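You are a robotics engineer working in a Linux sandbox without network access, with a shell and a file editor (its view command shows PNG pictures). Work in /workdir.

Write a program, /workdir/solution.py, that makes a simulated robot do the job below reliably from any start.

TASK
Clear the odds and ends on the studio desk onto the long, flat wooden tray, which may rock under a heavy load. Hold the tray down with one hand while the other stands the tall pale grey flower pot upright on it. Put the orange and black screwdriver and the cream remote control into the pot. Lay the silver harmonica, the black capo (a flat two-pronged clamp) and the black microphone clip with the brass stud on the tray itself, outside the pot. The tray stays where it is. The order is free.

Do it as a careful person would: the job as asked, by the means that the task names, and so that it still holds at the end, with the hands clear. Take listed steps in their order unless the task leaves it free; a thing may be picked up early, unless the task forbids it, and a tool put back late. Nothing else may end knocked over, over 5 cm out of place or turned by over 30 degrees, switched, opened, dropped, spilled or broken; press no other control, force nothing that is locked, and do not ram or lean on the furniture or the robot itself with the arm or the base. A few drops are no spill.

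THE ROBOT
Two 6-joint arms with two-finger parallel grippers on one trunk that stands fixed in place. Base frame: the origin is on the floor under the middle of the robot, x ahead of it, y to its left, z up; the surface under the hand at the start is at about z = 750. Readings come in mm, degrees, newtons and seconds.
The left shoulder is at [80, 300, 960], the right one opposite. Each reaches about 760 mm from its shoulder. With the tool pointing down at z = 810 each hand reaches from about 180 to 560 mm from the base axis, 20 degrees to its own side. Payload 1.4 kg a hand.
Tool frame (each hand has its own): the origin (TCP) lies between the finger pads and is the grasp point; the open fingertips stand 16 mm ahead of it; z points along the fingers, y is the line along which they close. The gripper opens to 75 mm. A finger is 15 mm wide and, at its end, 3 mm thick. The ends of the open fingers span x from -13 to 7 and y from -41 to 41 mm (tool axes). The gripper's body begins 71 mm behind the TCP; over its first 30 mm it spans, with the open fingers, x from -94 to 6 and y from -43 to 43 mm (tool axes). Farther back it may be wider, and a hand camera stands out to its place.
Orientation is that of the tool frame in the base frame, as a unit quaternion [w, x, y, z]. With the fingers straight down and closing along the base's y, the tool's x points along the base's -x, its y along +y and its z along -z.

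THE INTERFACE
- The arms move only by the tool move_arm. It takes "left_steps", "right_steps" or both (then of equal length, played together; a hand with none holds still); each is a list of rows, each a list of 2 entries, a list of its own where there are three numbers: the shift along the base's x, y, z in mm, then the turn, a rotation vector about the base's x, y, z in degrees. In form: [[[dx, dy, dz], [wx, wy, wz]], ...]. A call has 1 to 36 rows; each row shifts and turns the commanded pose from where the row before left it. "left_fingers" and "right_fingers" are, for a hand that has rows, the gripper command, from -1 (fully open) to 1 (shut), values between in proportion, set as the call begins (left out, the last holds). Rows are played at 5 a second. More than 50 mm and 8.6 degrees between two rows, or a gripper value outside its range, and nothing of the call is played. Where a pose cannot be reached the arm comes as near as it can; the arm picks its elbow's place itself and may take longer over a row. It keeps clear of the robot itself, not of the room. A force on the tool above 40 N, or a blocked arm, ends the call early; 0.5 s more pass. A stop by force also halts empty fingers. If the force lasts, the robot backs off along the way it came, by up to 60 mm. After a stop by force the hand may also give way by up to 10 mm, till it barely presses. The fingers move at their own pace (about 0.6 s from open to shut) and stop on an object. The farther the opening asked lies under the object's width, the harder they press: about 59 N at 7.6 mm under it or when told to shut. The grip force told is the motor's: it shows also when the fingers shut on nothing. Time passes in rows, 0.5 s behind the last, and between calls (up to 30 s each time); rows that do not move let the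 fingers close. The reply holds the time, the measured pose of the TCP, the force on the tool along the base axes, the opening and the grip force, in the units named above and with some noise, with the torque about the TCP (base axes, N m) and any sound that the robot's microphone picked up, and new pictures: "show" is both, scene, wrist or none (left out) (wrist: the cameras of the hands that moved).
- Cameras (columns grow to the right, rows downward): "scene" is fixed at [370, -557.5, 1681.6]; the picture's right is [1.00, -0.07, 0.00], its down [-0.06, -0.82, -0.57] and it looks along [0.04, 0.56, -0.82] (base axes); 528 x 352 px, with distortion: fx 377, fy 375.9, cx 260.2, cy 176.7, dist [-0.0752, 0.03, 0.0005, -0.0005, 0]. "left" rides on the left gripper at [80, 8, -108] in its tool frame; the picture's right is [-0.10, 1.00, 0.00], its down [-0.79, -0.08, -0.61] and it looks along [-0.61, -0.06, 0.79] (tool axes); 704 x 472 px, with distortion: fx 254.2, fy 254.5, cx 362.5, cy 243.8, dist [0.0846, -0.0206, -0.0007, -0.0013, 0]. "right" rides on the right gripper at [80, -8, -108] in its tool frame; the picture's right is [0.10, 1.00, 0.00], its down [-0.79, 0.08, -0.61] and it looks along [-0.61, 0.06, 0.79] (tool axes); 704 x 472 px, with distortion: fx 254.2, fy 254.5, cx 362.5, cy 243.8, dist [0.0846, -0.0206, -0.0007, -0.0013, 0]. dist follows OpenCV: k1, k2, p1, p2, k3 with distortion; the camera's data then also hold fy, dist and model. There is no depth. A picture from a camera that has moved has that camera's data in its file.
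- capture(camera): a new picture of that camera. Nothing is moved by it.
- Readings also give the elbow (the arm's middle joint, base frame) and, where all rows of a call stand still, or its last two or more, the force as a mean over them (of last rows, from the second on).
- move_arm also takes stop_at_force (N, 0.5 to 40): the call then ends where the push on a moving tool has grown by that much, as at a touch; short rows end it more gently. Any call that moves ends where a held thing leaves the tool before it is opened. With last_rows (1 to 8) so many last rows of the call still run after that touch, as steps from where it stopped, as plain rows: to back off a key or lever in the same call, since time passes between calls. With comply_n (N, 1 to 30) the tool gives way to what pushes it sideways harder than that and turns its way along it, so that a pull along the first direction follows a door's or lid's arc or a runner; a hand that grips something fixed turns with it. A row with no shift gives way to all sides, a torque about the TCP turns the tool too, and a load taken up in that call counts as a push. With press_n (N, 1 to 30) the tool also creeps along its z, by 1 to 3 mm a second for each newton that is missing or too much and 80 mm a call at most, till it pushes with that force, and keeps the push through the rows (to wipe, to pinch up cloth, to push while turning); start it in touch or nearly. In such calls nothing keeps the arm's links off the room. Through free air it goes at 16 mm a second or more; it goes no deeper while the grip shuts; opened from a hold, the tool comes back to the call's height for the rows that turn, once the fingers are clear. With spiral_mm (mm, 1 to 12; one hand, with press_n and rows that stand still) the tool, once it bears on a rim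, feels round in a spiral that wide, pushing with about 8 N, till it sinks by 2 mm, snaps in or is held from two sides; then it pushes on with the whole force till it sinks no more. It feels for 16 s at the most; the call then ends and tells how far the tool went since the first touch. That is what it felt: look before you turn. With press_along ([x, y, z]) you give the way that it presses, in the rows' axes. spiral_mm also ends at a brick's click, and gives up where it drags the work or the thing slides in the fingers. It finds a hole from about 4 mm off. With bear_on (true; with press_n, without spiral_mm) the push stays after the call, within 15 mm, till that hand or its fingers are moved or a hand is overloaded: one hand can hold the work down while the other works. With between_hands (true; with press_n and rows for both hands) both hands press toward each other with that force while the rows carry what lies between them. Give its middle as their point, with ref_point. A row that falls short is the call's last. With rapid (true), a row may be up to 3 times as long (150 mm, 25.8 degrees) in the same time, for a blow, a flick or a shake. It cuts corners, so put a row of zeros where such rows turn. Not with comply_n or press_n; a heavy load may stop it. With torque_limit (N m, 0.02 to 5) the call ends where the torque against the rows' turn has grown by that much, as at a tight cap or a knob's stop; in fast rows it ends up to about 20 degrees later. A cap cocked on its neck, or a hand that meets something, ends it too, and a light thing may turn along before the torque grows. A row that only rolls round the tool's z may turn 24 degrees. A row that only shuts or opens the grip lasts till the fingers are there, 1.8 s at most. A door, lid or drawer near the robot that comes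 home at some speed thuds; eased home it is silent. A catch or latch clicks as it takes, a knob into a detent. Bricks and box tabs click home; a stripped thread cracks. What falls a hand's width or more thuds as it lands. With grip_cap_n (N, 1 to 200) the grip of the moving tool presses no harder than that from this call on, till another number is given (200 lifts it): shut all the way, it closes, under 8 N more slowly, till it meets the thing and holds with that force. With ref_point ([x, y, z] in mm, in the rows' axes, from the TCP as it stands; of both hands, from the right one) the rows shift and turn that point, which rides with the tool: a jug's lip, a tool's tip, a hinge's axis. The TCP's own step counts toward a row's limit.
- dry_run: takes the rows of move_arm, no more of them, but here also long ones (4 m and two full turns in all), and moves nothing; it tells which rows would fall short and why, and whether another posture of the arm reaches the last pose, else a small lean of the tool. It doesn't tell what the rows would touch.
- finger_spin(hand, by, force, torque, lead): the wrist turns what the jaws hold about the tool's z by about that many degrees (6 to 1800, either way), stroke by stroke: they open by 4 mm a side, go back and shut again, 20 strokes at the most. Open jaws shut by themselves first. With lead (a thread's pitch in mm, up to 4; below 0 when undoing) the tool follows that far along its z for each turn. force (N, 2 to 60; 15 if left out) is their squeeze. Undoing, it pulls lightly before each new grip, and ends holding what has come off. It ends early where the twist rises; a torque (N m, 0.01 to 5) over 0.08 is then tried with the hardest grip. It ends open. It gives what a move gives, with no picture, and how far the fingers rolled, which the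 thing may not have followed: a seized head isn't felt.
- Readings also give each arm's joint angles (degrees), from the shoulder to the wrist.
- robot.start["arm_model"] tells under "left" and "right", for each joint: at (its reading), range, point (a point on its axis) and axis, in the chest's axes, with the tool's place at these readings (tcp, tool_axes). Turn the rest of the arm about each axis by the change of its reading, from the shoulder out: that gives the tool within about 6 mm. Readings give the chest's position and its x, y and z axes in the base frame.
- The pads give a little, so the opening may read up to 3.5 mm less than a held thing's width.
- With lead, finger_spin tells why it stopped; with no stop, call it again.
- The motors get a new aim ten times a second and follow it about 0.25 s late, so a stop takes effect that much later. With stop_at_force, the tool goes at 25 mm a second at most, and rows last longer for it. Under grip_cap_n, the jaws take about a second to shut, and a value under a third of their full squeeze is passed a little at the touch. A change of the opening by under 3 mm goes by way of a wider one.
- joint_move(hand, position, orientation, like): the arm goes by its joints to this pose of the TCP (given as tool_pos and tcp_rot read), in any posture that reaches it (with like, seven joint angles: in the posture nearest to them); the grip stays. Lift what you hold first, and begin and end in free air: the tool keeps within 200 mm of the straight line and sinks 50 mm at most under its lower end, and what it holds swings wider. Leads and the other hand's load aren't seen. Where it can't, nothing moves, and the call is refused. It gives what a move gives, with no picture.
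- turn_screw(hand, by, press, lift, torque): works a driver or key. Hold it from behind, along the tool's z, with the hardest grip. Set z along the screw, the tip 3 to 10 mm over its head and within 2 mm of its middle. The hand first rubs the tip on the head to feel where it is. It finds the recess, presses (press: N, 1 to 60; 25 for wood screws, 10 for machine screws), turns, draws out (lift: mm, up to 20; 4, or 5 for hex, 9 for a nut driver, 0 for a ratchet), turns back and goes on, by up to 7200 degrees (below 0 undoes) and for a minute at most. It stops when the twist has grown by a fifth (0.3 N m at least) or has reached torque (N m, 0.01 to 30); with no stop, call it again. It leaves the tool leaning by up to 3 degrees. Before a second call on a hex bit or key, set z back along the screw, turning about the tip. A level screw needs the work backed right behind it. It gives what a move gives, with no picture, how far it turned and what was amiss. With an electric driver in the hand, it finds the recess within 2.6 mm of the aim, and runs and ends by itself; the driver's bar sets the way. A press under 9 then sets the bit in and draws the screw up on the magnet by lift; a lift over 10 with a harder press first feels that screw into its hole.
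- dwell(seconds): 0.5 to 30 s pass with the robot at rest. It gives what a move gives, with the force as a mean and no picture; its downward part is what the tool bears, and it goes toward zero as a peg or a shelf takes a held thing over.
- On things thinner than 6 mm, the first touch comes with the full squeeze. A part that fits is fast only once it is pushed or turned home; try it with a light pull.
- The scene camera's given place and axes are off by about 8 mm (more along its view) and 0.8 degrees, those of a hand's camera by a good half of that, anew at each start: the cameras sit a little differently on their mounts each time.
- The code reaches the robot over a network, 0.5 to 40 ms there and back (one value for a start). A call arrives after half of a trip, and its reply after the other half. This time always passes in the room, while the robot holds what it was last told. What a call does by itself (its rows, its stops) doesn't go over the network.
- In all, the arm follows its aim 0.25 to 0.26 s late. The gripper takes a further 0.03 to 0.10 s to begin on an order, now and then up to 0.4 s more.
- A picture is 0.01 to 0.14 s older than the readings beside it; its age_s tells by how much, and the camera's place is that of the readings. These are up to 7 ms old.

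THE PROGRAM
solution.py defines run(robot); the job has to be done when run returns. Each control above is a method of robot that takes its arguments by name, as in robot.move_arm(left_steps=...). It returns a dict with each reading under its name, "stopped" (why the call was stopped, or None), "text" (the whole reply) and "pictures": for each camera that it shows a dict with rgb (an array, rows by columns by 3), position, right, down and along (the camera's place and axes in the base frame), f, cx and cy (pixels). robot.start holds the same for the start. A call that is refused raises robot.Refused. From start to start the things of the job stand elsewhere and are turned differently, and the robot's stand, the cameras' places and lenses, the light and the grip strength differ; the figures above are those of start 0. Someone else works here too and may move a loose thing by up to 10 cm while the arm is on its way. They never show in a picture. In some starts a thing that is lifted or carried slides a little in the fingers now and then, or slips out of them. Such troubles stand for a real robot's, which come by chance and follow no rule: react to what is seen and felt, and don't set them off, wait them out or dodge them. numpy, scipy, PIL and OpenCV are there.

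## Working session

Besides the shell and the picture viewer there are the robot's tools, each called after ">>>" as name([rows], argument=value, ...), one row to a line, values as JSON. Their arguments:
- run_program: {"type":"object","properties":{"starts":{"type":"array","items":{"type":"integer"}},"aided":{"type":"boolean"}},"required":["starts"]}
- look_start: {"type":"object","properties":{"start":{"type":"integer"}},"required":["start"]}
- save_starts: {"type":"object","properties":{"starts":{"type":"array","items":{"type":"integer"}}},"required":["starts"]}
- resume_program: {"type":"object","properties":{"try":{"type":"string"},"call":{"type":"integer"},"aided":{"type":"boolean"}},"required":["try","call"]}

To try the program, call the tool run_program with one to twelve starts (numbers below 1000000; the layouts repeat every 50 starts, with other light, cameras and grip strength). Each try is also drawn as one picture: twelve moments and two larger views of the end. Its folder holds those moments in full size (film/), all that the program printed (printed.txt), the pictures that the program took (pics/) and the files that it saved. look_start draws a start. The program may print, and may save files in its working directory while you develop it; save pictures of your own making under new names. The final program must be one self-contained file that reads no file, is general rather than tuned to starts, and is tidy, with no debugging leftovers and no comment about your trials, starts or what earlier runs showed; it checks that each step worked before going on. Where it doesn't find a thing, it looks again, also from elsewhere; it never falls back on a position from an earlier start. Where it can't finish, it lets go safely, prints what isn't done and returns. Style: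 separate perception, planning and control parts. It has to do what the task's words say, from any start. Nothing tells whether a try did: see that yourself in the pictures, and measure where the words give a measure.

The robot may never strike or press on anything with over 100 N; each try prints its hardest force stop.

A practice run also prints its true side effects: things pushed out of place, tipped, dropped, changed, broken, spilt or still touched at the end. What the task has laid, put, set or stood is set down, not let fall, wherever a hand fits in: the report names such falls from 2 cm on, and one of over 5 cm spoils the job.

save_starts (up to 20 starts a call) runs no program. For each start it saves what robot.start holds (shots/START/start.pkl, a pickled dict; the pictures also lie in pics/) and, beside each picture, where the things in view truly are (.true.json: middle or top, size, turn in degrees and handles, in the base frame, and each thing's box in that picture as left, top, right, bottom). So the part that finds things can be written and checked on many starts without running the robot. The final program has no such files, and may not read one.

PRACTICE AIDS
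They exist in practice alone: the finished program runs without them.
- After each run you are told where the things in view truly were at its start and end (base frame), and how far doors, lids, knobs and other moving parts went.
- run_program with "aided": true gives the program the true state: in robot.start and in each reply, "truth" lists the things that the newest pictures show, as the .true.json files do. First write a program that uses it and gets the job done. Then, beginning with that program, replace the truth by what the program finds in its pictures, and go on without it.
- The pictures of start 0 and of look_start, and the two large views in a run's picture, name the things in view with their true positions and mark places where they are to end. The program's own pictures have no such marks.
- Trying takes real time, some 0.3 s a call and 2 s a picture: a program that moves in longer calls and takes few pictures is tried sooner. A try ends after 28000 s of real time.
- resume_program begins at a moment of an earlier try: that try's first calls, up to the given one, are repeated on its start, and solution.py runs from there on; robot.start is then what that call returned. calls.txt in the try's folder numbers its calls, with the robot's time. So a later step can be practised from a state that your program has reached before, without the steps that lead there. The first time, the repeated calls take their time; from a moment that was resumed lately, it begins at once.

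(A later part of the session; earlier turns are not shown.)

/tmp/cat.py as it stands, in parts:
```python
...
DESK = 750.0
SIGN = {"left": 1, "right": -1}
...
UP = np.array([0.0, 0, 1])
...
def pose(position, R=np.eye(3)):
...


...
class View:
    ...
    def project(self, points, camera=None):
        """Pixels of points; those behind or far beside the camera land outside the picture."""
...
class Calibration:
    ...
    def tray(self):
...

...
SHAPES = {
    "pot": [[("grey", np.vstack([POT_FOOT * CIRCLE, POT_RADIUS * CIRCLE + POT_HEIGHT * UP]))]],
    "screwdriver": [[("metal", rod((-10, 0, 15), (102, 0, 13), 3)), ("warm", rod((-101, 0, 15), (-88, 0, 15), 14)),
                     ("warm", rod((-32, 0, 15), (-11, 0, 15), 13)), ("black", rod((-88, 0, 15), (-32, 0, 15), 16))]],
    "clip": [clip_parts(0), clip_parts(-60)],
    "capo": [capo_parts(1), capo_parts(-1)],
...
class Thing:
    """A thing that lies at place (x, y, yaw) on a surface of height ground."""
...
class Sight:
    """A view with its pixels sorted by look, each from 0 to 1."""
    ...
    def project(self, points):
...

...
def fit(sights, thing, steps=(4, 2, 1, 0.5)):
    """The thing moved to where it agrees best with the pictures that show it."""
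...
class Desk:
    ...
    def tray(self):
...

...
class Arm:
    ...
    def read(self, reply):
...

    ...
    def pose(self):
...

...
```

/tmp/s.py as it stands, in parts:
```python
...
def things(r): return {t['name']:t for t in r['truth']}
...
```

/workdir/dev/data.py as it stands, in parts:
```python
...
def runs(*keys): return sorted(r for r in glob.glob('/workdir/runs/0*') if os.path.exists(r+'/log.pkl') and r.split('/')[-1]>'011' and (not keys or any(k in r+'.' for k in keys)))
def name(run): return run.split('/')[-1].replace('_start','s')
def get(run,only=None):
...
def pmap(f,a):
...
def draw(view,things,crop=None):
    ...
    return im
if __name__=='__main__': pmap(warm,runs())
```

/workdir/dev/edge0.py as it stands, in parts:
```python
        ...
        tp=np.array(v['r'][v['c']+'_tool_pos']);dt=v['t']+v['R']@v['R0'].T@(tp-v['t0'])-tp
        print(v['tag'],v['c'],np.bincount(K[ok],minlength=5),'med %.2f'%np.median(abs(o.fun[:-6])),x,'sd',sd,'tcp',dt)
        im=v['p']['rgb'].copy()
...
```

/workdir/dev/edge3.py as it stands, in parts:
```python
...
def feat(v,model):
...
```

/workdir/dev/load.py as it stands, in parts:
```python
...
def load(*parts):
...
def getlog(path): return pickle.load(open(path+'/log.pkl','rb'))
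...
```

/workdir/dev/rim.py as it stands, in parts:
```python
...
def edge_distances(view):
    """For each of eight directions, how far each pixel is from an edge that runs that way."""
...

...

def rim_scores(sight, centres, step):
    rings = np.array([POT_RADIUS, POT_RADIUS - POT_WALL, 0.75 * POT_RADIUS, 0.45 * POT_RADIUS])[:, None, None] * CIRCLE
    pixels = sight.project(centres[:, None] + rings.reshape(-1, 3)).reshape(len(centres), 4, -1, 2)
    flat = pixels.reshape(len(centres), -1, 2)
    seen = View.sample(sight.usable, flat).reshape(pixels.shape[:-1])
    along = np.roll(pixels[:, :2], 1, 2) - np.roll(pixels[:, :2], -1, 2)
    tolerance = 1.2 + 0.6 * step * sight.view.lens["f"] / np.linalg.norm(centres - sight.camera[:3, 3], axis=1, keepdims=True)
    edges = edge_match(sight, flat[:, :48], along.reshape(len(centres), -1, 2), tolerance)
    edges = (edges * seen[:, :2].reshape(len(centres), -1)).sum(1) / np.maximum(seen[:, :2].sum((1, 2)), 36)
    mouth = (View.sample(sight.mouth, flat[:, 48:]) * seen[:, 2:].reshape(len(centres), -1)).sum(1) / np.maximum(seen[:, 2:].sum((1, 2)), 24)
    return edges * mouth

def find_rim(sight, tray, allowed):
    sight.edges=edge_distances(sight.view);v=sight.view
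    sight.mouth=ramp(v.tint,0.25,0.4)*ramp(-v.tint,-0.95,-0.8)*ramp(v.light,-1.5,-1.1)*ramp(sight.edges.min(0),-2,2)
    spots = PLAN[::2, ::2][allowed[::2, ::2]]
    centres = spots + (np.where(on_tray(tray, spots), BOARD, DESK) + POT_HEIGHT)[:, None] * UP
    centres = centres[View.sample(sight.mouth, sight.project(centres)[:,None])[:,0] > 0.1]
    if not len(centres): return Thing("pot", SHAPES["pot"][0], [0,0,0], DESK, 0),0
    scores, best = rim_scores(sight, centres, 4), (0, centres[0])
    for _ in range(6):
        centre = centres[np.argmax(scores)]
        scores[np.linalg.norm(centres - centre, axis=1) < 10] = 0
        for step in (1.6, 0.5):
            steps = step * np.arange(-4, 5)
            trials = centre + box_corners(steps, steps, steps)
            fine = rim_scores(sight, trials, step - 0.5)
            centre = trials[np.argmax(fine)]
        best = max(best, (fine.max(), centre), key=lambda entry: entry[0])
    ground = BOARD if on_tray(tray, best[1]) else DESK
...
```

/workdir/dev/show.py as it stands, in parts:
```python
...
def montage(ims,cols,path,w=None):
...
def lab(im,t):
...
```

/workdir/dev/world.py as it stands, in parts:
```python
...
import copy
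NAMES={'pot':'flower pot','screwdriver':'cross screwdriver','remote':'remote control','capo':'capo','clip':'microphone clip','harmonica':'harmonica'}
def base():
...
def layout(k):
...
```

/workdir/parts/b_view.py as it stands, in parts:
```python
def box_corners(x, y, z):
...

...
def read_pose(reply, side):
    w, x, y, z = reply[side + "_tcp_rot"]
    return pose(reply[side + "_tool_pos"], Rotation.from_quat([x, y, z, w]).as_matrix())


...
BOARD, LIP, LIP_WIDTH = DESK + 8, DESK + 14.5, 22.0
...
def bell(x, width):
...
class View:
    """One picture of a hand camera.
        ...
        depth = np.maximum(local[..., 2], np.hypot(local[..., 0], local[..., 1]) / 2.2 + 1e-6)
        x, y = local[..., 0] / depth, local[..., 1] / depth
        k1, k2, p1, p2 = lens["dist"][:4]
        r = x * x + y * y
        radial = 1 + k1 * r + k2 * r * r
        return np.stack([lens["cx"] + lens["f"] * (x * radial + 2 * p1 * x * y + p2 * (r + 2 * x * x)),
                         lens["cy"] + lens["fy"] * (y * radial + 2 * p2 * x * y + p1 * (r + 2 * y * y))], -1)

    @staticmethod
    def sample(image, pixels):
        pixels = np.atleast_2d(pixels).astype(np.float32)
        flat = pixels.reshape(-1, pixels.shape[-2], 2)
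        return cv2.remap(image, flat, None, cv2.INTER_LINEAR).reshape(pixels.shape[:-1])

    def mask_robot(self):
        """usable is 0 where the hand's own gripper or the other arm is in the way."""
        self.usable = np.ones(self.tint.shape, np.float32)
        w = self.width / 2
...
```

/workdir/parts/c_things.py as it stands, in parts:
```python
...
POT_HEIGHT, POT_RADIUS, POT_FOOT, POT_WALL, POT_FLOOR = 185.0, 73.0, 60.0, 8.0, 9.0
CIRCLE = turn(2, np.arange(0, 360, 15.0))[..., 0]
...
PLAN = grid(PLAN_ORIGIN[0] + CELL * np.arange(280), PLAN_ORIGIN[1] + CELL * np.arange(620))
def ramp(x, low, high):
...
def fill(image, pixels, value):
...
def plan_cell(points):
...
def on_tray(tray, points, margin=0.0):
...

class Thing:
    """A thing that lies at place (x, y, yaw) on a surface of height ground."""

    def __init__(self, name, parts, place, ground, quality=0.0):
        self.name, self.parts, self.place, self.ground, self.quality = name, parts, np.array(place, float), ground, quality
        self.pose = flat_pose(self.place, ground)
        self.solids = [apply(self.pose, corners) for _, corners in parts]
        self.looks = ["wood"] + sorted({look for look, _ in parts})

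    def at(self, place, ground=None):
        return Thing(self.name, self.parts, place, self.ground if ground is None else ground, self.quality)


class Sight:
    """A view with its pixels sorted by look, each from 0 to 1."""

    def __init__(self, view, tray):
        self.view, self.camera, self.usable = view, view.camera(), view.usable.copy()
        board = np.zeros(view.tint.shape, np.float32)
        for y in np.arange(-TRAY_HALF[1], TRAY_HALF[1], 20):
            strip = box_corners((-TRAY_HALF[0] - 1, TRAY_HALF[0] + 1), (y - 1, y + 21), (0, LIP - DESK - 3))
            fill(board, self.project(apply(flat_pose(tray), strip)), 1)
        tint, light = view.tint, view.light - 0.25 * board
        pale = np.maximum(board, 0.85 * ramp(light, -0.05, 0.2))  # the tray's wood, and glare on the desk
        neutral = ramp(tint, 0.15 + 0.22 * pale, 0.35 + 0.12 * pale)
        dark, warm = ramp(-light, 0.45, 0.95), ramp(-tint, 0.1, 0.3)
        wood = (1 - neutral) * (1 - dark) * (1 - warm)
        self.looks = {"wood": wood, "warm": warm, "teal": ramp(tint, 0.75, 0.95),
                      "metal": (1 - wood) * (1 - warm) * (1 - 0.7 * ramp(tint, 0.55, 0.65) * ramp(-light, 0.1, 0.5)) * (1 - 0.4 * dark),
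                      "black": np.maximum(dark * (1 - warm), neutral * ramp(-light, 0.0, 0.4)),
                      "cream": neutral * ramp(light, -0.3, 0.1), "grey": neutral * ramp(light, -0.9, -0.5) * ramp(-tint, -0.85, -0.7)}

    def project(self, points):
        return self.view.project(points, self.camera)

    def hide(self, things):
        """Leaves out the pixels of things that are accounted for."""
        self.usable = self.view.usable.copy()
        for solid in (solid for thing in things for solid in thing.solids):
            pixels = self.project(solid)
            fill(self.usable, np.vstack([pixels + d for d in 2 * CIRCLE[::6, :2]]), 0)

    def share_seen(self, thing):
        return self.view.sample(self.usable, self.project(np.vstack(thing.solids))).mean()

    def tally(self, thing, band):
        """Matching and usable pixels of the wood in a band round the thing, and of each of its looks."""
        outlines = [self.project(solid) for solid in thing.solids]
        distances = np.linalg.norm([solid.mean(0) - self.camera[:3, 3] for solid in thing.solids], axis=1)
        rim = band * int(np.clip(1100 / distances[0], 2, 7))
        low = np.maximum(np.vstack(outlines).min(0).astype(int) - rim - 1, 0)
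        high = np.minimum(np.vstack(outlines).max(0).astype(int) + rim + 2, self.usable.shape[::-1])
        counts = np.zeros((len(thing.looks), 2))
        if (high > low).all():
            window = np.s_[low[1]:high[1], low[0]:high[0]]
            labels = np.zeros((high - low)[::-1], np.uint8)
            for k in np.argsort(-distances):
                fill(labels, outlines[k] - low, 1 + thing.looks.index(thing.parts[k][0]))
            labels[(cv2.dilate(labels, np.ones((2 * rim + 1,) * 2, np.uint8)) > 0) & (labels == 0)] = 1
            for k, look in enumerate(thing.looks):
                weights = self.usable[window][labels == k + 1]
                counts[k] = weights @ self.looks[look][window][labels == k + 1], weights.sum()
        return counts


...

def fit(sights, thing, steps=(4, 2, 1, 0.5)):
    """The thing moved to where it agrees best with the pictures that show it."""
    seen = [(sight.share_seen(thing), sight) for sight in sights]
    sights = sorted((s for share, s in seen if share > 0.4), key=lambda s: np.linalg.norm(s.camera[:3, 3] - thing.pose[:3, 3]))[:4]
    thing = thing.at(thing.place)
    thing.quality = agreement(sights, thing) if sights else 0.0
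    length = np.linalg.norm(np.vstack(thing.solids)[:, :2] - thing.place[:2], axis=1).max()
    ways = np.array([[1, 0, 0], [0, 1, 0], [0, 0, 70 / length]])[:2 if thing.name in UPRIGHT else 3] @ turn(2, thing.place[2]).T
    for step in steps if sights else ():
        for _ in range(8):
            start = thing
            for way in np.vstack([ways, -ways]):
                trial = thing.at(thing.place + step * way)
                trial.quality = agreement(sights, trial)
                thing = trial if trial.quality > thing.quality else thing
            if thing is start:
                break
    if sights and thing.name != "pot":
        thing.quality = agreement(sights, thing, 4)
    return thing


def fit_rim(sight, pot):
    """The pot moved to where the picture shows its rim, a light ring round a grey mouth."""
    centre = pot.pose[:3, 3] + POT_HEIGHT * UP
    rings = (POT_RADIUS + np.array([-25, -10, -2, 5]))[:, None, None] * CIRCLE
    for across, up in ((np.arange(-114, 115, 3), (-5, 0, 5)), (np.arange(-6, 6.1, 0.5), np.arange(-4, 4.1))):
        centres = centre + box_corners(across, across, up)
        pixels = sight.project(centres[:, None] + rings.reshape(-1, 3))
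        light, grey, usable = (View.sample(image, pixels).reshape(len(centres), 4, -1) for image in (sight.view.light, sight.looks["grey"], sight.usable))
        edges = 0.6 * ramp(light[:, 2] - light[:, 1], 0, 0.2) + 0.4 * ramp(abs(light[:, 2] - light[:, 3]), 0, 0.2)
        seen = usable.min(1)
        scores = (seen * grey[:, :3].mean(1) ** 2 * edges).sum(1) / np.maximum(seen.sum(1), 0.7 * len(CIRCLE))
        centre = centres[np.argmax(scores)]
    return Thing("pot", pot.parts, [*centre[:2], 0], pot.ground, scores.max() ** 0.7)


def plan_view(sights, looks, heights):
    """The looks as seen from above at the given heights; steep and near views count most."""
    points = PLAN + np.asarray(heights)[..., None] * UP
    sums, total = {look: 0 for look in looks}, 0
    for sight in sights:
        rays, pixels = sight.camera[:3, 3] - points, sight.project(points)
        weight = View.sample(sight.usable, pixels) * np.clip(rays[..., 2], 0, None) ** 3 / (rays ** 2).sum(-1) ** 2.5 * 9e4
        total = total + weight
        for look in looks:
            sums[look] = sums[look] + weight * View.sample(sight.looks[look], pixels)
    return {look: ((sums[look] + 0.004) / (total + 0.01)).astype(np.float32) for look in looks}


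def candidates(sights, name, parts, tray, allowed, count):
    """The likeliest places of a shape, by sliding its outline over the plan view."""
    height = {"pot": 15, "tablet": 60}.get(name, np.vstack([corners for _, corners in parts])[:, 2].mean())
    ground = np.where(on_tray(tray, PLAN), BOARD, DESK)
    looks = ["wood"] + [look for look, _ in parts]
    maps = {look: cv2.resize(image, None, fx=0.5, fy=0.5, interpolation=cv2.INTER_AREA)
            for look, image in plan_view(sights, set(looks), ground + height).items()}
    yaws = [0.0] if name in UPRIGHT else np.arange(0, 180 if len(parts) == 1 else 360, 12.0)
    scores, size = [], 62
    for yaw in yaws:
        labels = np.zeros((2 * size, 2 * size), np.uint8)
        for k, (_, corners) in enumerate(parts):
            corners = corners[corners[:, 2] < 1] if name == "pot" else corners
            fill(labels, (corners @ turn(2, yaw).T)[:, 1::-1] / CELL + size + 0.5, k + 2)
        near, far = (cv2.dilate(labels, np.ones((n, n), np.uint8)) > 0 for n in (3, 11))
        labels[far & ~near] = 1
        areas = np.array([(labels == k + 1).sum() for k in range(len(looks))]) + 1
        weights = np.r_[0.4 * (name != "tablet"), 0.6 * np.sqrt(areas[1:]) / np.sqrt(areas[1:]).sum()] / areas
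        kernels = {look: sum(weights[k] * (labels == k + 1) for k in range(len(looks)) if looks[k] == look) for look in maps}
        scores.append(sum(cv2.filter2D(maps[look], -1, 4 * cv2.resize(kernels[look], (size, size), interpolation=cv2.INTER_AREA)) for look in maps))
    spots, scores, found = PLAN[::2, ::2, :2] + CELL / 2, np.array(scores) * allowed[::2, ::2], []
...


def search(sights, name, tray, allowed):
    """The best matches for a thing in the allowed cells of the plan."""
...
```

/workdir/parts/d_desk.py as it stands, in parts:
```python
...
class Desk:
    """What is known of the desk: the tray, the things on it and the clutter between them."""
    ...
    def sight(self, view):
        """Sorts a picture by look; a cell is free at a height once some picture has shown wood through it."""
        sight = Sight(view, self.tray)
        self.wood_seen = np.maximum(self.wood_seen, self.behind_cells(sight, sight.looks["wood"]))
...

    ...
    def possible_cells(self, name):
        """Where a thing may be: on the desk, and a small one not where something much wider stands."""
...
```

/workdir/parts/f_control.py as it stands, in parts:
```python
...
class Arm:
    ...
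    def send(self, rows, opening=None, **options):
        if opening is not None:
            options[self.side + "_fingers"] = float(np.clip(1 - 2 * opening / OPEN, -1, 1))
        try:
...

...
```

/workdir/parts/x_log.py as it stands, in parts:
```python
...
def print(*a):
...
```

View /workdir/pics/v.png

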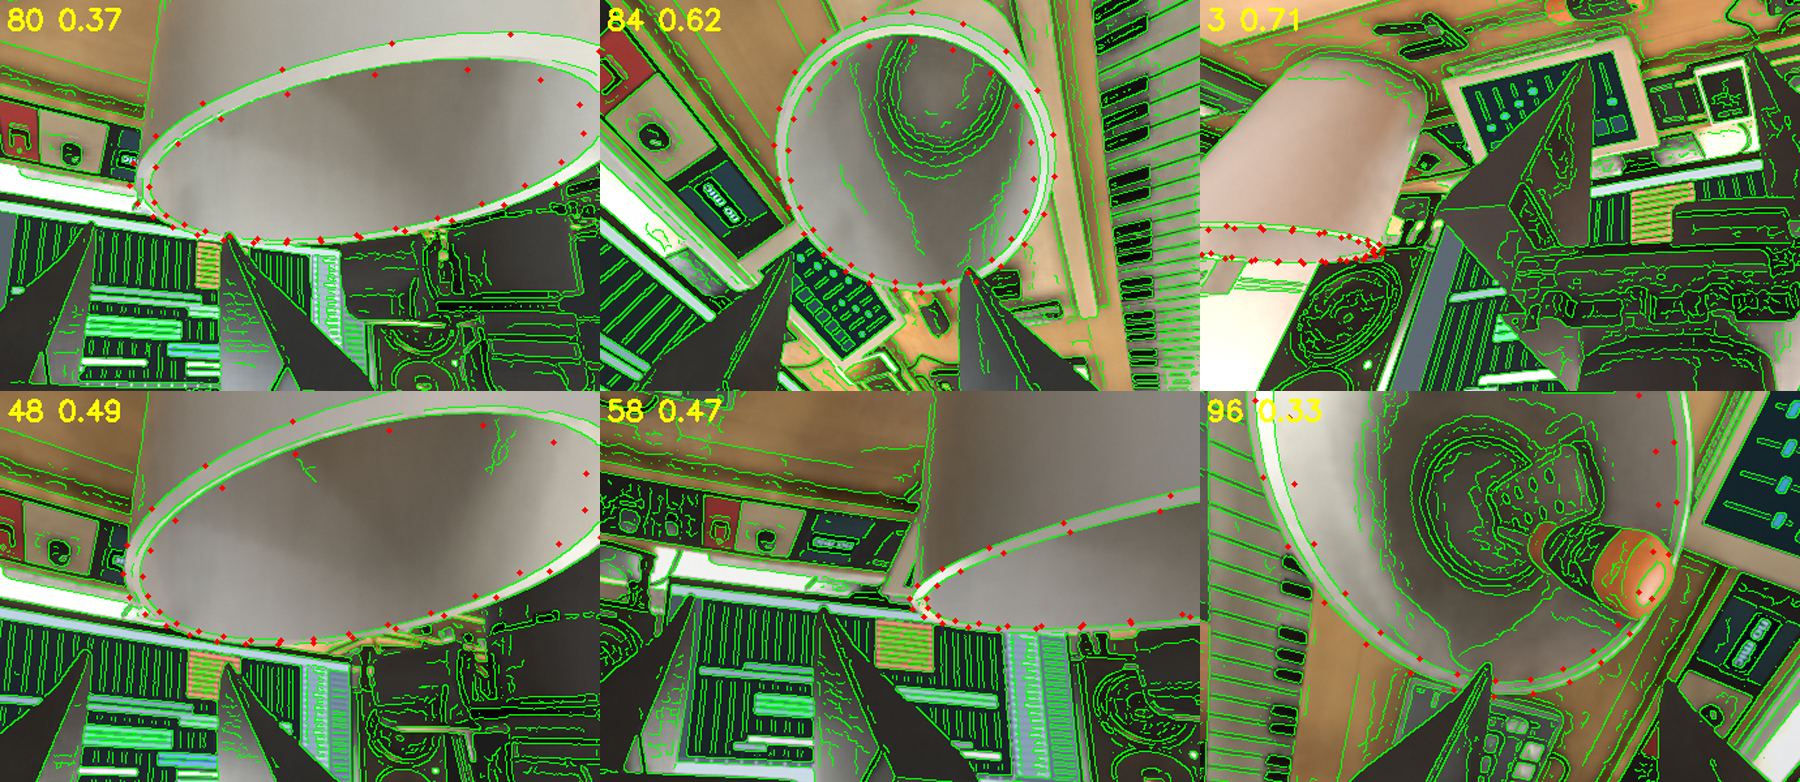

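```bash
cd /workdir/dev && export OMP_NUM_THREADS=1 OPENBLAS_NUM_THREADS=1 && sed -i 's/np.array(\[POT_RADIUS, POT_RADIUS - POT_WALL, 0.75/np.array([POT_RADIUS+.5, POT_RADIUS - 5, 0.75/; s/tolerance = 1.2 + 0.6 \* step \*/tolerance = 0.8 + (0.8 + 0.6 * step) */' rim.py && time python rim.py 015 014 013
```

```text
013s5 3l:0.41(632,-182,-4) 5r:0.83(622,-172,1) 6r:0.50(638,-168,-7)
014s1 2l:0.36(579,239,-3) 4r:0.40(640,-182,-5) 5r:0.81(622,-170,2) 6r:0.60(618,-168,4)
014s3 2l:0.54(625,-169,3) 3l:0.64(634,-184,-1) 5r:0.63(620,-170,4) 6r:0.41(620,-170,2)
014s4 2l:0.55(620,-167,7) 3l:0.51(633,-206,-2) 6r:0.39(546,-290,5)
014s9 3l:0.33(751,-272,-2) 5r:0.85(618,-170,5) 6r:0.74(619,-171,4)
015s1 2l:0.36(576,235,5) 4r:0.38(636,-174,-4) 5r:0.82(621,-169,3) 6r:0.61(615,-168,5) 31l:0.32(367,313,5) 73l:0.31(496,285,4) 114r:0.74(620,-163,2) 122r:0.43(621,-161,3) 130r:0.85(619,-164,3) 138r:0.81(619,-163,4) 146r:0.76(620,-163,4)
015s10 2l:0.50(627,-170,3) 3l:0.74(641,-191,-3) 5r:0.65(627,-173,-1) 6r:0.39(628,-170,-1) 32r:0.86(623,-169,-3) 38r:0.86(623,-165,1) 48r:0.72(471,-116,0) 52r:0.85(469,-115,3) 58r:0.49(482,-108,-4) 68r:0.44(484,-120,-4) 72r:0.46(477,-116,-4) 78r:0.54(473,-118,1) 88r:0.56(478,-118,0)
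015s25 2l:0.33(528,-16,1) 5r:0.86(619,-171,3) 6r:0.85(617,-170,4) 65l:0.34(709,-374,1) 70r:0.87(619,-173,2) 80r:0.56(460,-116,0) 84r:0.88(457,-116,4) 85r:0.83(459,-119,3) 91r:0.38(514,-169,3) 95r:0.68(552,-95,-2) 101r:0.45(585,-86,-8) 105r:0.59(563,-100,-2) 111r:0.47(587,-84,-7) 115r:0.63(560,-99,0) 121r:0.52(580,-85,-4) 125r:0.60(564,-96,-3) 131r:0.47(591,-88,-8)
015s36 2l:0.36(550,239,7) 3l:0.55(645,-200,4) 5r:0.72(614,-171,7) 6r:0.61(617,-168,5) 79r:0.70(614,-169,5) 89r:0.80(460,-122,4) 93r:0.70(464,-122,8) 99r:0.39(509,-122,-5) 103r:0.67(468,-119,6) 104r:0.35(467,-124,-4) 110r:0.62(461,-122,4) 120r:0.41(475,-122,3) 124r:0.69(463,-118,2) 130r:0.58(462,-124,4) 140r:0.55(462,-121,3)
015s39 1l:0.35(719,287,1) 2l:0.49(662,-155,-7) 3l:0.72(642,-140,5) 6r:0.31(577,-270,0) 28r:0.40(644,-142,5) 56l:0.34(608,229,0) 61r:0.80(642,-147,5) 72r:0.80(600,-171,1) 78r:0.88(601,-171,1) 88r:0.79(450,-152,0) 103r:0.86(452,-149,2) 105l:0.34(728,35,4) 119r:0.61(452,-148,2)
015s44 2l:0.51(625,-167,2) 3l:0.65(627,-168,0) 5r:0.60(621,-170,2) 6r:0.33(577,-291,1) 56r:0.79(621,-168,3) 66r:0.83(465,-121,2) 81r:0.69(468,-118,4) 96r:0.55(467,-116,5)
1.056365728378296
real	1m4.094s
user	1m51.567s
sys	0m9.792s
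```

```bash
cd /workdir/dev && python - <<'E'
import pickle
from show import *
R=pickle.load(open('/tmp/rim.pkl','rb'))
want={'015s25':(85,91,95,101,105,115,125,131),'015s10':(58,68,78,88),'015s36':(99,104,120,130),'015s39':(119,),'015s44':(96,),'015s1':(122,146)}
montage([lab(r[8],'%s %d %.2f'%(r[0][3:],r[1],r[4])) for r in R if r[1] in want.get(r[0],())],5,'/workdir/pics/v.png')
E
sed -n '/^    85 /,$p' ../runs/015_start25/debug.txt | grep -v "hold_tray\|touch\|park\|recover" | cut -c1-70
```

```text
    85 seek r t248 [434 -199 1008 y77 l8 t-15] e [ 0.6  0.6  0.3 -0.2 
  find pot [ 463. -129.    0.] q0.75 v0 pic 85 own [ 0.4 -0.3  0.2 -0.
plan pot -110.0 right 1.9 w9 o52 skew0 [480 -195 915 y14 l42 t0] 1.4s
    91 approach r t267 [488 -198 984 y13 l44 t0] e [ 7.3 -3.  10.2  0.
  find pot None pic 91 own [0. 0. 0. 0. 0. 0.]
Setback: the pot is no longer where it was
    92 release_tray l t270 [439 31 817 y0 l0 t0] e [ -0.9   0.4 -17.9 
    93 release_tray l t272 [440 30 837 y0 l0 t0] e [ 1.2 -1.2 -0.   0.
    95 seek r t279 [450 -179 1053 y-84 l-21 t10] e [-1.5  1.1 -3.5  0.
  find pot [ 492. -163.    0.] q0.78 v0 pic 95 own [-0.   0.5 -0.1  0.
plan pot -110.0 right 1.9 w9 o52 skew0 [503 -230 915 y10 l42 t0] 1.7s
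    101 approach r t300 [503 -225 972 y9 l42 t0] e [-0.2  5.4 -2.3  0.
  find pot None pic 101 own [0. 0. 0. 0. 0. 0.]
Setback: the pot is no longer where it was
    102 release_tray l t303 [412 36 813 y0 l0 t0] e [ -3.9   4.3 -20.1
    103 release_tray l t304 [415 36 834 y0 l0 t0] e [ 3.2 -0.4  0.5 -0
    105 seek r t311 [398 -182 1060 y-42 l4 t15] e [ 4.   0.3 -0.9  0.2
  find pot [ 489. -148.    0.] q0.87 v0 pic 105 own [ 0.5  0.5  0.8  0
plan pot -110.0 right 1.9 w9 o52 skew0 [500 -215 915 y10 l42 t0] 1.5s
    111 approach r t329 [499 -213 973 y10 l42 t0] e [-1.7  2.9 -1.7  0
  find pot None pic 111 own [0. 0. 0. 0. 0. 0.]
Setback: the pot is no longer where it was
    112 release_tray l t332 [414 34 816 y0 l-1 t0] e [ -0.5   2.3 -17.
    113 release_tray l t334 [415 35 837 y0 l-1 t0] e [1.8 0.6 1.  0.  
    115 seek r t339 [452 -182 1030 y-27 l6 t16] e [ 1.3  3.7  2.7 -0.1
  find pot [ 489.5 -147.     0. ] q0.82 v0 pic 115 own [-0.7  1.6 -0.7
plan pot -110.0 right 1.9 w9 o52 skew0 [501 -214 915 y10 l42 t0] 1.5s
    121 approach r t358 [503 -210 977 y10 l42 t0] e [ 1.6  4.2  2.4  0
  find pot None pic 121 own [0. 0. 0. 0. 0. 0.]
Setback: the pot is no longer where it was
    122 release_tray l t362 [419 34 814 y0 l0 t0] e [  0.9   1.3 -19.7
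    123 release_tray l t363 [420 37 834 y0 l0 t0] e [ 1.6  2.5 -0.4  0
    125 seek r t370 [407 -189 1034 y-65 l1 t17] e [ 2.3 -0.1  2.2  0.3
  find pot [ 491.  -150.5    0. ] q0.84 v0 pic 125 own [-0.3  1.3  0.2
plan pot -110.0 right 1.9 w9 o52 skew0 [502 -218 915 y10 l42 t0] 1.5s
    131 approach r t388 [502 -218 971 y9 l41 t0] e [-0.6 -0.4 -3.6  0.
  find pot None pic 131 own [0. 0. 0. 0. 0. 0.]
Setback: the pot is no longer where it was
    132 release_tray l t392 [422 36 814 y0 l0 t0] e [  2.4   2.9 -19.8
    133 release_tray l t393 [425 36 835 y0 l0 t0] e [ 2.4  0.3  1.  -0
Not done: pot, remote, screwdriver
```

View /workdir/pics/v.png

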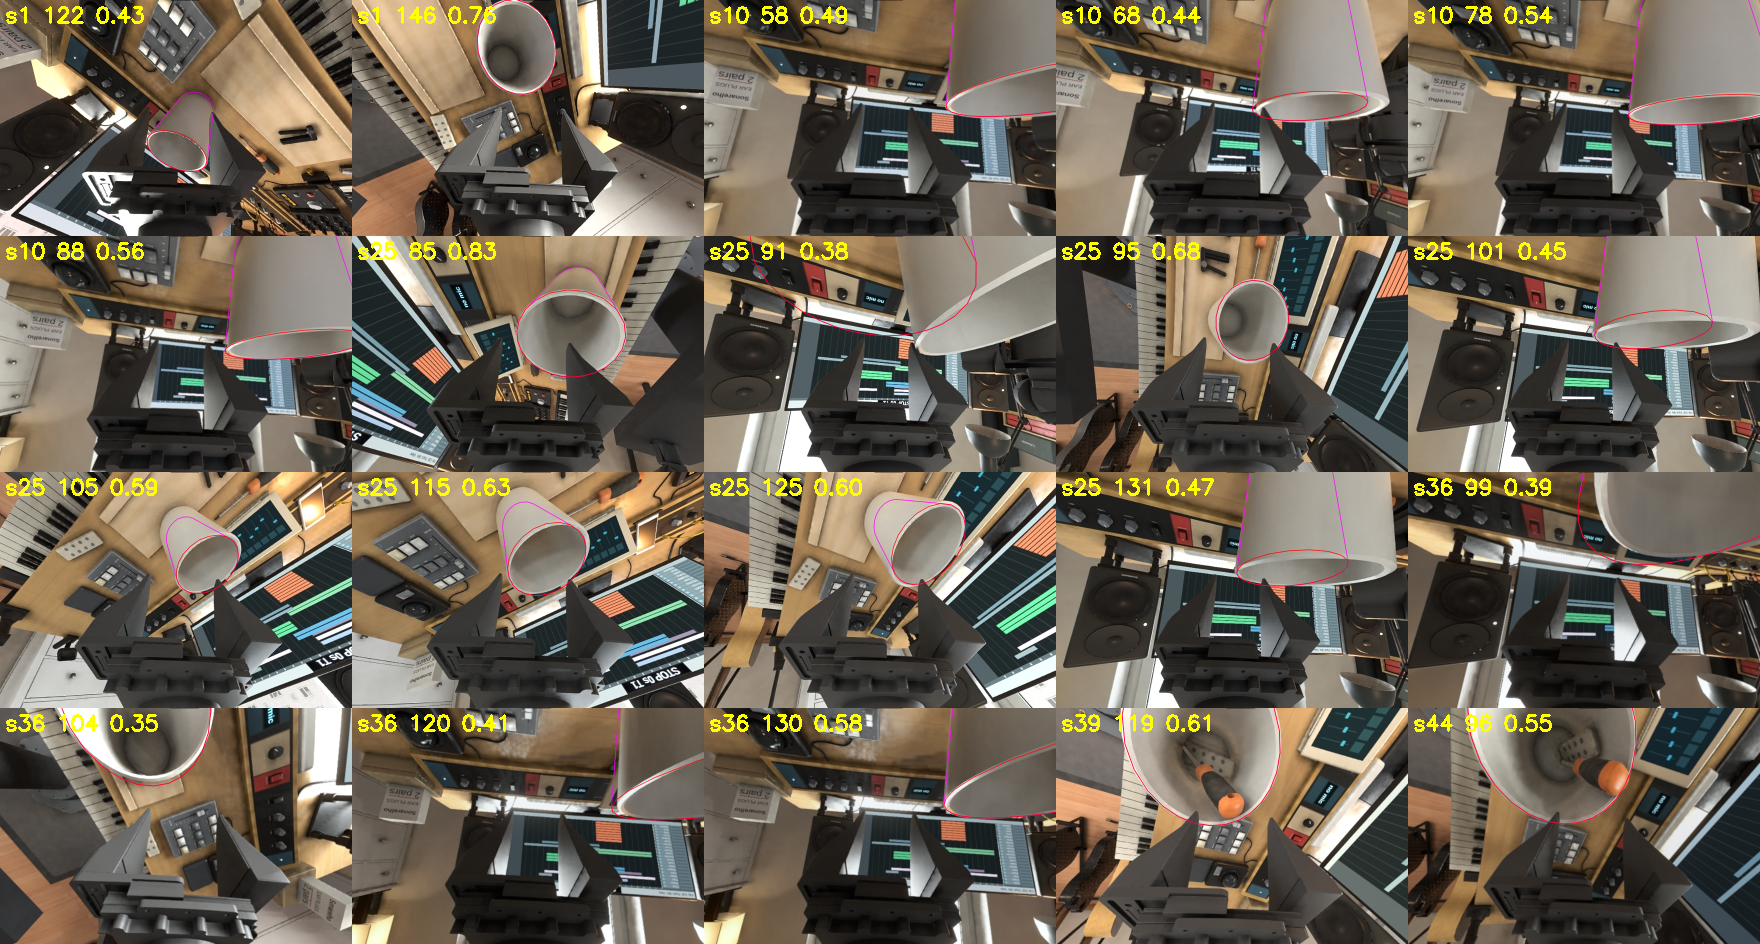

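```bash
cd /workdir/dev && export OMP_NUM_THREADS=1 OPENBLAS_NUM_THREADS=1 && python - <<'E'
from rim import *
import world
ims=[]
for run,k,idx in (('015_start10',10,(0,1,7,8,9,10,11)),('015_start1',1,(8,))):
    C,V=get(run,lambda k,i,t:i in idx);L=world.layout(k);t=L.things['harmonica'];t=Thing('harmonica',SHAPES['harmonica'][0],t.place+np.r_[C.tray[:2]-L.tray[:2],0],DESK)
    for v in V:
        if v.side!='left':continue
        S=Sight(v,C.tray);f=fit([S],t);E=edge_distances(v);im=draw(v,[f]);m=v.project(t.pose[None,:3,3])[0];x=int(np.clip(m[0]-110,0,704-220));y=int(np.clip(m[1]-80,0,472-160))
        L3=np.uint8(255*np.dstack([S.looks['wood'],S.looks['metal'],E.min(0)==0]))
        ims.append(lab(np.vstack([im[y:y+160,x:x+220],L3[y:y+160,x:x+220]]),'%d %s %.2f'%(v.index,v.tag,f.quality)))
montage(ims,4,'/workdir/pics/v.png',400)
E
sed -n 15,24p ../runs/015_start10/debug.txt | cut -c1-110
```

```text
    7 park l t35 [309 328 897 y0 l5 t0] e [-0.9 -1.8 -2.2  0.  -0.2 -0.4] w 75.0 b [-2  3 -1  2  1 -1]
    8 seek r t38 [445 -3 896 y54 l11 t-14] e [-0.8  0.7  0.2  0.  -0.1  0.1] w 75.0 b [-1  0 -3  0  0 -1]
  find harmonica [671.4 165.2  29.4] q0.59 v0 pic 8 own [-1.4 -0.  -0.5 -0.1  0.1  0. ]
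 (ahead) harmonica -110.0 None 0.9s
 (ahead) harmonica -110.0 None 1.2s
 (ahead) harmonica -110.0 None 0.6s
 (ahead) harmonica -110.0 None 1.1s
 (ahead) harmonica -110.0 None 1.3s
 (ahead) capo -110.0 None 1.5s
 (ahead) harmonica -110.0 None 0.6s
```

View /workdir/pics/v.png

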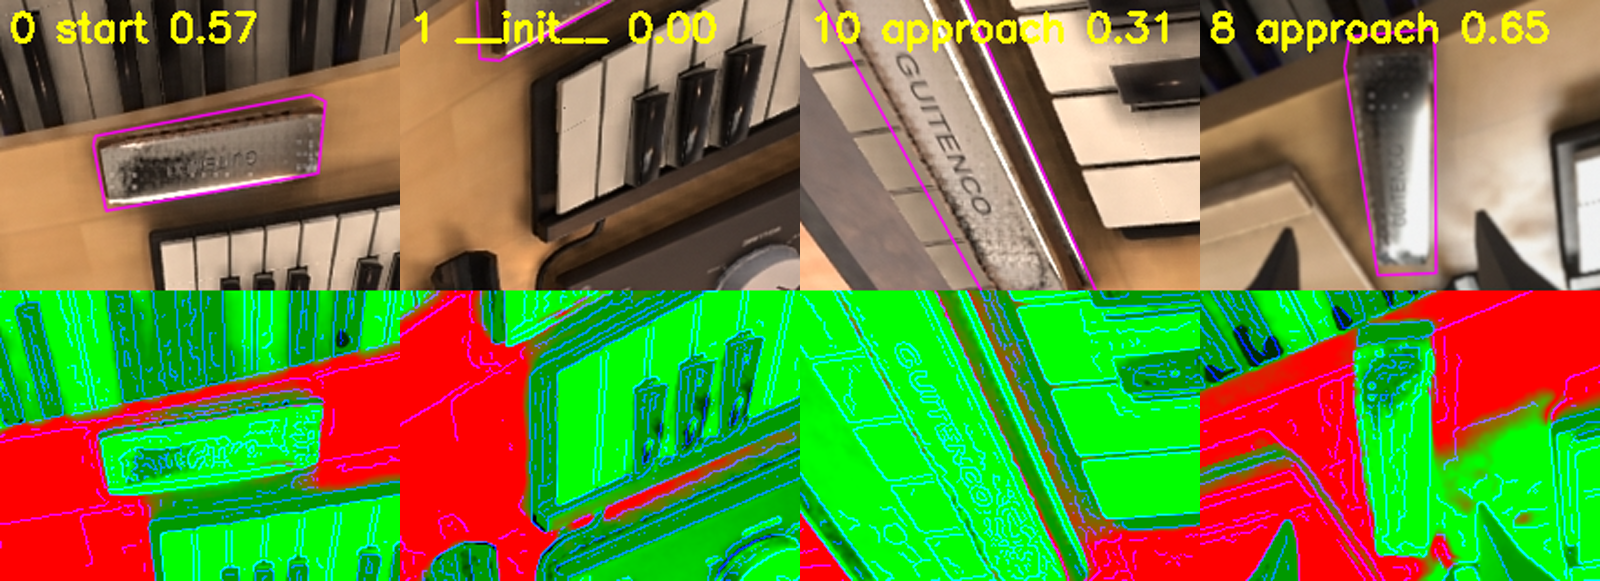

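```bash
cd /workdir && cp -r parts parts_015 && python - <<'E'
p='parts/c_things.py';s=open(p).read()
a=s.index('class Sight:');b=s.index('def plan_view')
s=s[:a]+'''class Sight:
    """A view with its pixels sorted by look, each from 0 to 1, and with its edges."""

    def __init__(self, view, tray, front):
        self.view, self.camera, self.usable = view, view.camera(), view.usable.copy()
        below = view.trace(DESK)
        self.over_desk = (below[..., 0] > front).astype(np.float32)
        board = on_tray(tray, below, -1) | on_tray(tray, view.trace(LIP - 3), -1)
        tint, light = view.tint, view.light - np.float32(0.25) * board
        pale = np.maximum(board, 0.85 * ramp(light, -0.05, 0.2))  # the tray's wood, and glare on the desk
        neutral = ramp(tint, 0.15 + 0.22 * pale, 0.35 + 0.12 * pale)
        dark, warm = ramp(-light, 0.45, 0.95), ramp(-tint, 0.1, 0.3)
        wood = (1 - neutral) * (1 - dark) * (1 - warm)
        self.looks = {"wood": wood, "warm": warm, "teal": ramp(tint, 0.75, 0.95),
                      "ground": (1 - neutral) * (1 - warm) * (1 - 0.25 * dark) * ramp(light, -1.7, -1.2),
                      "metal": (1 - wood) * (1 - warm) * (1 - 0.7 * ramp(tint, 0.55, 0.65) * ramp(-light, 0.1, 0.5)) * (1 - 0.4 * dark),
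                      "black": np.maximum(dark * (1 - warm), neutral * ramp(-light, 0.0, 0.4)),
                      "cream": neutral * ramp(light, -0.3, 0.1), "grey": neutral * ramp(light, -0.9, -0.5) * ramp(-tint, -0.85, -0.7)}
        self.edge_distances = view.edge_distances()

    def project(self, points):
        return self.view.project(points, self.camera)

    def pixels_per_mm(self, points):
        return self.view.lens["f"] / np.linalg.norm(points - self.camera[:3, 3], axis=-1)

    def hide(self, things):
        """Leaves out the pixels of things that are accounted for."""
        self.usable = self.view.usable.copy()
        for solid in (solid for thing in things for solid in thing.solids):
            pixels = self.project(solid)
            fill(self.usable, np.vstack([pixels + d for d in 2 * CIRCLE[::6, :2]]), 0)

    def share_seen(self, thing):
        return self.view.sample(self.usable, self.project(np.vstack(thing.solids))).mean()

    def on_edge(self, pixels, along, tolerance):
        """How nearly each pixel lies on an edge that runs in the given direction."""
        count, rows, columns = self.edge_distances.shape
        way = np.round(np.arctan2(along[..., 1], along[..., 0]) / np.pi * count) % count
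        stacked = np.stack([pixels[..., 0], np.clip(pixels[..., 1], 0, rows - 1) + way * rows], -1)
        return bell(View.sample(self.edge_distances.reshape(-1, columns), stacked), tolerance)

    def tally(self, thing, band):
        """Matching and usable pixels of the thing's outline, of the ground in a band round it, and of each of its looks."""
        outlines = [self.project(solid) for solid in thing.solids]
        scales = self.pixels_per_mm(np.array([solid.mean(0) for solid in thing.solids]))
        rim = band * int(np.clip(4.3 * scales[0], 2, 7))
        low = np.maximum(np.vstack(outlines).min(0).astype(int) - rim - 1, 0)
        high = np.minimum(np.vstack(outlines).max(0).astype(int) + rim + 2, self.usable.shape[::-1])
        counts = np.zeros((len(thing.looks) + 1, 2))
        if (high > low).all():
            window = np.s_[low[1]:high[1], low[0]:high[0]]
            labels, usable = np.zeros((high - low)[::-1], np.uint8), self.usable[window]
            for k in np.argsort(scales):
                fill(labels, outlines[k] - low, 1 + thing.looks.index(thing.parts[k][0]))
            for contour in cv2.findContours(labels, cv2.RETR_EXTERNAL, cv2.CHAIN_APPROX_NONE)[0]:
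                pixels, weights = contour[:, 0] + low, usable[contour[:, 0, 1], contour[:, 0, 0]]
                along = np.roll(pixels, 3, 0) - np.roll(pixels, -3, 0)
                counts[0] += weights @ self.on_edge(pixels, along, 1 + scales[0])[0], weights.sum()
            around = cv2.dilate(labels, np.ones((2 * rim + 1,) * 2, np.uint8)) > 0
            labels[around & (labels == 0) & (self.over_desk[window] > 0)] = 1
            for k, look in enumerate(thing.looks, 1):
                weights = usable[labels == k]
                counts[k] = weights @ self.looks[look][window][labels == k], weights.sum()
        return counts


def features(sights, thing, band):
    counts = sum(sight.tally(thing, band) for sight in sights)
    shares, weights = np.log(0.03 + 0.97 * counts[:, 0] / (counts[:, 1] + 10)), np.sqrt(counts[2:, 1]) + 1e-6
    return np.r_[shares[:2], weights @ shares[2:] / weights.sum()]


def agreement(sights, thing, band=1):
    """How well the pictures bear the thing out, from 0 to 1; a wide band of ground round it counts double."""
    weights = {"pot": (0.2, 0.3, 0.7), "tablet": (0, 0, 1)}.get(thing.name, (0.3, 0.3 * min(band, 2), 0.6))
    return np.exp(weights @ features(sights, thing, band))


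'''+s[s.index('def fit(sights'):s.index('def fit_rim')]+'''def rim_scores(sight, centres, step):
    """How well a picture shows the pot's rim at these places: two edges round a grey and plain mouth."""
    rings = np.array([POT_RADIUS + 0.5, POT_RADIUS - 5, 55, 33])[:, None, None] * CIRCLE
    rim, mouth = np.split(sight.project(centres[:, None] + rings.reshape(-1, 3)), 2, 1)
    rim_seen, mouth_seen = View.sample(sight.usable, rim), View.sample(sight.usable, mouth)
    loops = rim.reshape(len(rim), 2, -1, 2)
    along = (np.roll(loops, 1, 2) - np.roll(loops, -1, 2)).reshape(rim.shape)
    edges = sight.on_edge(rim, along, 0.8 + (0.8 + 0.6 * step) * sight.pixels_per_mm(centres)[:, None])
    plain = View.sample(sight.looks["plain"], mouth)
    return (edges * rim_seen).sum(1) / np.maximum(rim_seen.sum(1), 36) * (plain * mouth_seen).sum(1) / np.maximum(mouth_seen.sum(1), 24)


def search_rim(sight, tray, allowed):
    """The best matches for the pot's rim over the allowed cells of the plan."""
    spots, found = PLAN[::2, ::2][allowed[::2, ::2]], []
    centres = spots + (ground_under(tray, spots) + POT_HEIGHT)[:, None] * UP
    scores = rim_scores(sight, centres, 4)
    for _ in range(6):
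        centre = centres[np.argmax(scores)]
        scores[np.linalg.norm(centres - centre, axis=1) < 10] = 0
        for step in (1.6, 0.5):
            trials = centre + box_corners(*[step * np.arange(-4, 5)] * 3)
            fine = rim_scores(sight, trials, step - 0.5)
            centre = trials[np.argmax(fine)]
        found.append(Thing("pot", SHAPES["pot"][0], [*centre[:2], 0], ground_under(tray, centre), fine.max()))
    return found


'''+s[b:]
s=s.replace('''        self.edge_distances = view.edge_distances()
''','''        self.edge_distances = view.edge_distances()
        self.looks["plain"] = ramp(tint, 0.25, 0.4) * ramp(-tint, -0.95, -0.8) * ramp(view.light, -1.5, -1.1) * ramp(self.edge_distances.min(0), -2, 2)
''')
s=s.replace('''class Thing:''','''def ground_under(tray, points):
    return np.where(on_tray(tray, points), BOARD, DESK)


class Thing:''')
s=s.replace('self.looks = ["wood"] + sorted','self.looks = ["ground"] + sorted').replace('ground = np.where(on_tray(tray, PLAN), BOARD, DESK)','ground = ground_under(tray, PLAN)').replace('looks = ["wood"] + [look for','looks = ["ground"] + [look for')
open(p,'w').write(s)
p='parts/b_view.py';s=open(p).read()
s=s.replace('''    @staticmethod
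    def sample(image''','''    def trace(self, height):
        """For each pixel, where its ray meets a level plane."""
        lens, camera = self.lens, self.camera()
        matrix = np.array([[lens["f"], 0, lens["cx"]], [0, lens["fy"], lens["cy"]], [0, 0, 1]])
        pixels = np.moveaxis(np.indices(self.tint.shape, np.float32)[::-1], 0, -1)
        rays = cv2.undistortPoints(pixels.reshape(-1, 1, 2), matrix, np.array(lens["dist"], float)).reshape(pixels.shape)
        rays = rays @ camera[:3, :2].T + camera[:3, 2]
        return camera[:3, 3] + rays * (height - camera[2, 3]) / np.minimum(rays[..., 2:], -1e-3)

    def edge_distances(self):
        """For each of eight directions, how far each pixel is from an edge that runs that way."""
        slopes = np.array([np.gradient(cv2.GaussianBlur(image, (0, 0), 0.9)) for image in (self.light, 0.8 * self.tint)])
        down, right = np.where((slopes[0] ** 2).sum(0) > (slopes[1] ** 2).sum(0), *slopes)
        edges = cv2.Canny(np.int16(1000 * right), np.int16(1000 * down), 8, 16, L2gradient=True) > 0
        angle = np.degrees(np.arctan2(right, -down))
        ways = [edges & (abs((angle - way + 90) % 180 - 90) < 20) for way in np.arange(0, 180, 22.5)]
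        return np.stack([cv2.distanceTransform(np.uint8(~way), cv2.DIST_L2, 3) for way in ways])

    @staticmethod
    def sample(image''')
open(p,'w').write(s)
p='parts/d_desk.py';s=open(p).read()
s=s.replace('Sight(view, self.tray)','Sight(view, self.tray, self.front)')
open(p,'w').write(s)
E
cd dev && cat > feat.py <<'E'
# features of true and of best false matches, in surveys and in single pictures
from data import *
import world
FLAT=['screwdriver','clip','capo','remote','harmonica']
def truth(run,C):
    L=world.layout(int(run.split('start')[-1])%50);o=np.r_[C.tray[:2]-L.tray[:2],0]
    return {n:Thing(n,SHAPES[n][[p is t.parts for p in world.SHAPES[n]].index(True)],t.place+o,DESK) for n,t in L.things.items()}
def crop(s,t,size=90):
    v=s.view;m=v.project(t.pose[None,:3,3]+[0,0,8])[0];r=80*s.pixels_per_mm(t.pose[:3,3]);M=np.array([[size/2/r,0,size/2-m[0]*size/2/r],[0,size/2/r,size/2-m[1]*size/2/r]])*1.5
    im=cv2.warpAffine(v.lens['rgb'],M,(int(size*1.5),)*2,flags=cv2.INTER_AREA)
    for so in t.solids: cv2.polylines(im,[cv2.convexHull(((v.project(so)@M[:,:2].T+M[:,2])*8).astype(np.int32))],True,(255,0,255),1,16,3)
    return im
def rec(run,kind,label,S,t,err=0):
    seen=sorted((s for s in S if s.share_seen(t)>.4),key=lambda s:np.linalg.norm(s.camera[:3,3]-t.pose[:3,3]))[:4]
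    if not seen: return []
    return [dict(run=name(run),kind=kind,true=label,name=t.name,f1=features(seen,t,1),f4=features(seen,t,4),q=t.quality,err=err,place=t.place,d=np.linalg.norm(seen[0].camera[:3,3]-t.pose[:3,3]),seen=seen[0].share_seen(t),im=crop(seen[0],t))]
def one(run):
    log=getlog(run);C,V=get(run);T=truth(run,C);D=Desk.__new__(Desk);D.calibration=C;D.wood_seen=0;S=[D.sight(v) for v in V[:8]];out=[]
    taken={n:min([i for i,(tag,r) in enumerate(log) for s in SIGN if tag=='pick_up' and s+'_steps' in r['_args'] and r[s+'_width']<50+8*(n=='clip') and r['_args'].get(s+'_fingers')==1 and np.linalg.norm(np.array(r[s+'_tool_pos'][:2])-T[n].place[:2])<95]+[999]) for n in T}
    def test(S,kind,names,index):
        for n in names:
            if taken[n]<index: continue
            for s in S: s.hide([t for m,t in T.items() if m!=n and m!='tablet' and taken[m]>index])
            t=fit(S,T[n],(6,3,1.5,.7));allowed=D.possible_cells(n)
            if max(s.share_seen(T[n]) for s in S)>.7: out.extend(rec(run,kind,True,S,t,np.linalg.norm(t.place[:2]-T[n].place[:2])+1000*(not allowed[plan_cell(t.place)])))
            if kind=='survey': T[n]=t
            if min(taken.values())<index and not (name(run) in('015s1',) ): continue
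            for s in S: s.hide([t for m,t in T.items() if m!='tablet'])
            for f in search(S,n,C.tray,allowed&(np.linalg.norm(PLAN[...,:2]-T[n].place[:2],axis=-1)>40))[:3]:
                if allowed[plan_cell(f.place)]: out.extend(rec(run,kind,False,S,f))
    test(S,'survey',FLAT,0);del S
    for v in V[8:22]: test([D.sight(v)],v.index,FLAT,v.index)
    return out
if __name__=='__main__': pickle.dump(sum(pmap(one,runs(*sys.argv[1:])),[]),open('/tmp/feat.pkl','wb'))
E
export OMP_NUM_THREADS=1 OPENBLAS_NUM_THREADS=1; time python feat.py && cat > fshow.py <<'E'
import pickle,numpy as np,sys
from show import *
R=pickle.load(open('/tmp/feat.pkl','rb'));np.set_printoptions(precision=2,suppress=True,linewidth=160)
ims=[]
for n in ['screwdriver','clip','capo','remote','harmonica']:
    for sv in(1,0):
        P=sorted((r for r in R if r['name']==n and r['true'] and (r['kind']=='survey')==sv and r['d']<330+sv*500),key=lambda r:r['q']);N=sorted((r for r in R if r['name']==n and not r['true'] and (r['kind']=='survey')==sv),key=lambda r:-r['q'])
        print(n,'survey' if sv else 'single',len(P),'true',np.array([r['q'] for r in P[:6]]),'med %.2f'%P[len(P)//2]['q'],'false',np.array([r['q'] for r in N[:6]]),'err',np.sort([r['err'] for r in P])[-3:].round())
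        for r in P[:3]+N[:3]:
            im=r['im'].copy();cv2.putText(im,'%s %s'%(r['run'][1:],str(r['kind'])[:3]),(2,12),0,.42,(0,255,0) if r['true'] else (255,60,60),1);cv2.putText(im,' '.join('%d'%(100*x) for x in np.exp(np.r_[r['f1'],r['f4'][1]])),(2,130),0,.42,(255,255,0),1);ims.append(im)
montage(ims,12,'/workdir/pics/v.png')
E
python fshow.py
```

```text
multiprocessing.pool.RemoteTraceback: 
"""
Traceback (most recent call last):
  File "/workdir/dev/feat.py", line 31, in one
    test(S,'survey',FLAT,0);del S
    ~~~~^^^^^^^^^^^^^^^^^^^
  File "/workdir/dev/feat.py", line 24, in test
    t=fit(S,T[n],(6,3,1.5,.7));allowed=D.possible_cells(n)
  File "/tmp/cat.py", line 648, in fit
    thing.quality = agreement(sights, thing) if sights else 0.0
                    ~~~~~~~~~^^^^^^^^^^^^^^^
  File "/tmp/cat.py", line 640, in agreement
    return np.exp(weights @ features(sights, thing, band))
                            ~~~~~~~~^^^^^^^^^^^^^^^^^^^^^
  File "/tmp/cat.py", line 632, in features
    counts = sum(sight.tally(thing, band) for sight in sights)
  File "/tmp/cat.py", line 632, in <genexpr>
    counts = sum(sight.tally(thing, band) for sight in sights)
                 ~~~~~~~~~~~^^^^^^^^^^^^^
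  File "/tmp/cat.py", line 622, in tally
    counts[0] += weights @ self.on_edge(pixels, along, 1 + scales[0])[0], weights.sum()
                 ~~~~~~~~^~~~~~~~~~~~~~~~~~~~~~~~~~~~~~~~~~~~~~~~~~~~~~~
ValueError: matmul: Input operand 1 does not have enough dimensions (has 0, gufunc core with signature (n?,k),(k,m?)->(n?,m?) requires 1)
"""

The above exception was the direct cause of the following exception:

Traceback (most recent call last):
  File "/workdir/dev/feat.py", line 34, in <module>
    if __name__=='__main__': pickle.dump(sum(pmap(one,runs(*sys.argv[1:])),[]),open('/tmp/feat.pkl','wb'))
                                             ~~~~^^^^^^^^^^^^^^^^^^^^^^^^^
  File "/workdir/dev/data.py", line 25, in pmap
    with Pool(2,maxtasksperchild=2) as p: return p.map(f,a,1)
                                                 ~~~~~^^^^^^^
ValueError: matmul: Input operand 1 does not have enough dimensions (has 0, gufunc core with signature (n?,k),(k,m?)->(n?,m?) requires 1)

real	0m38.262s
user	1m3.085s
sys	0m7.391s
python3.13: can't open file '/workdir/dev/fshow.py': [Errno 2] No such file or directory
```

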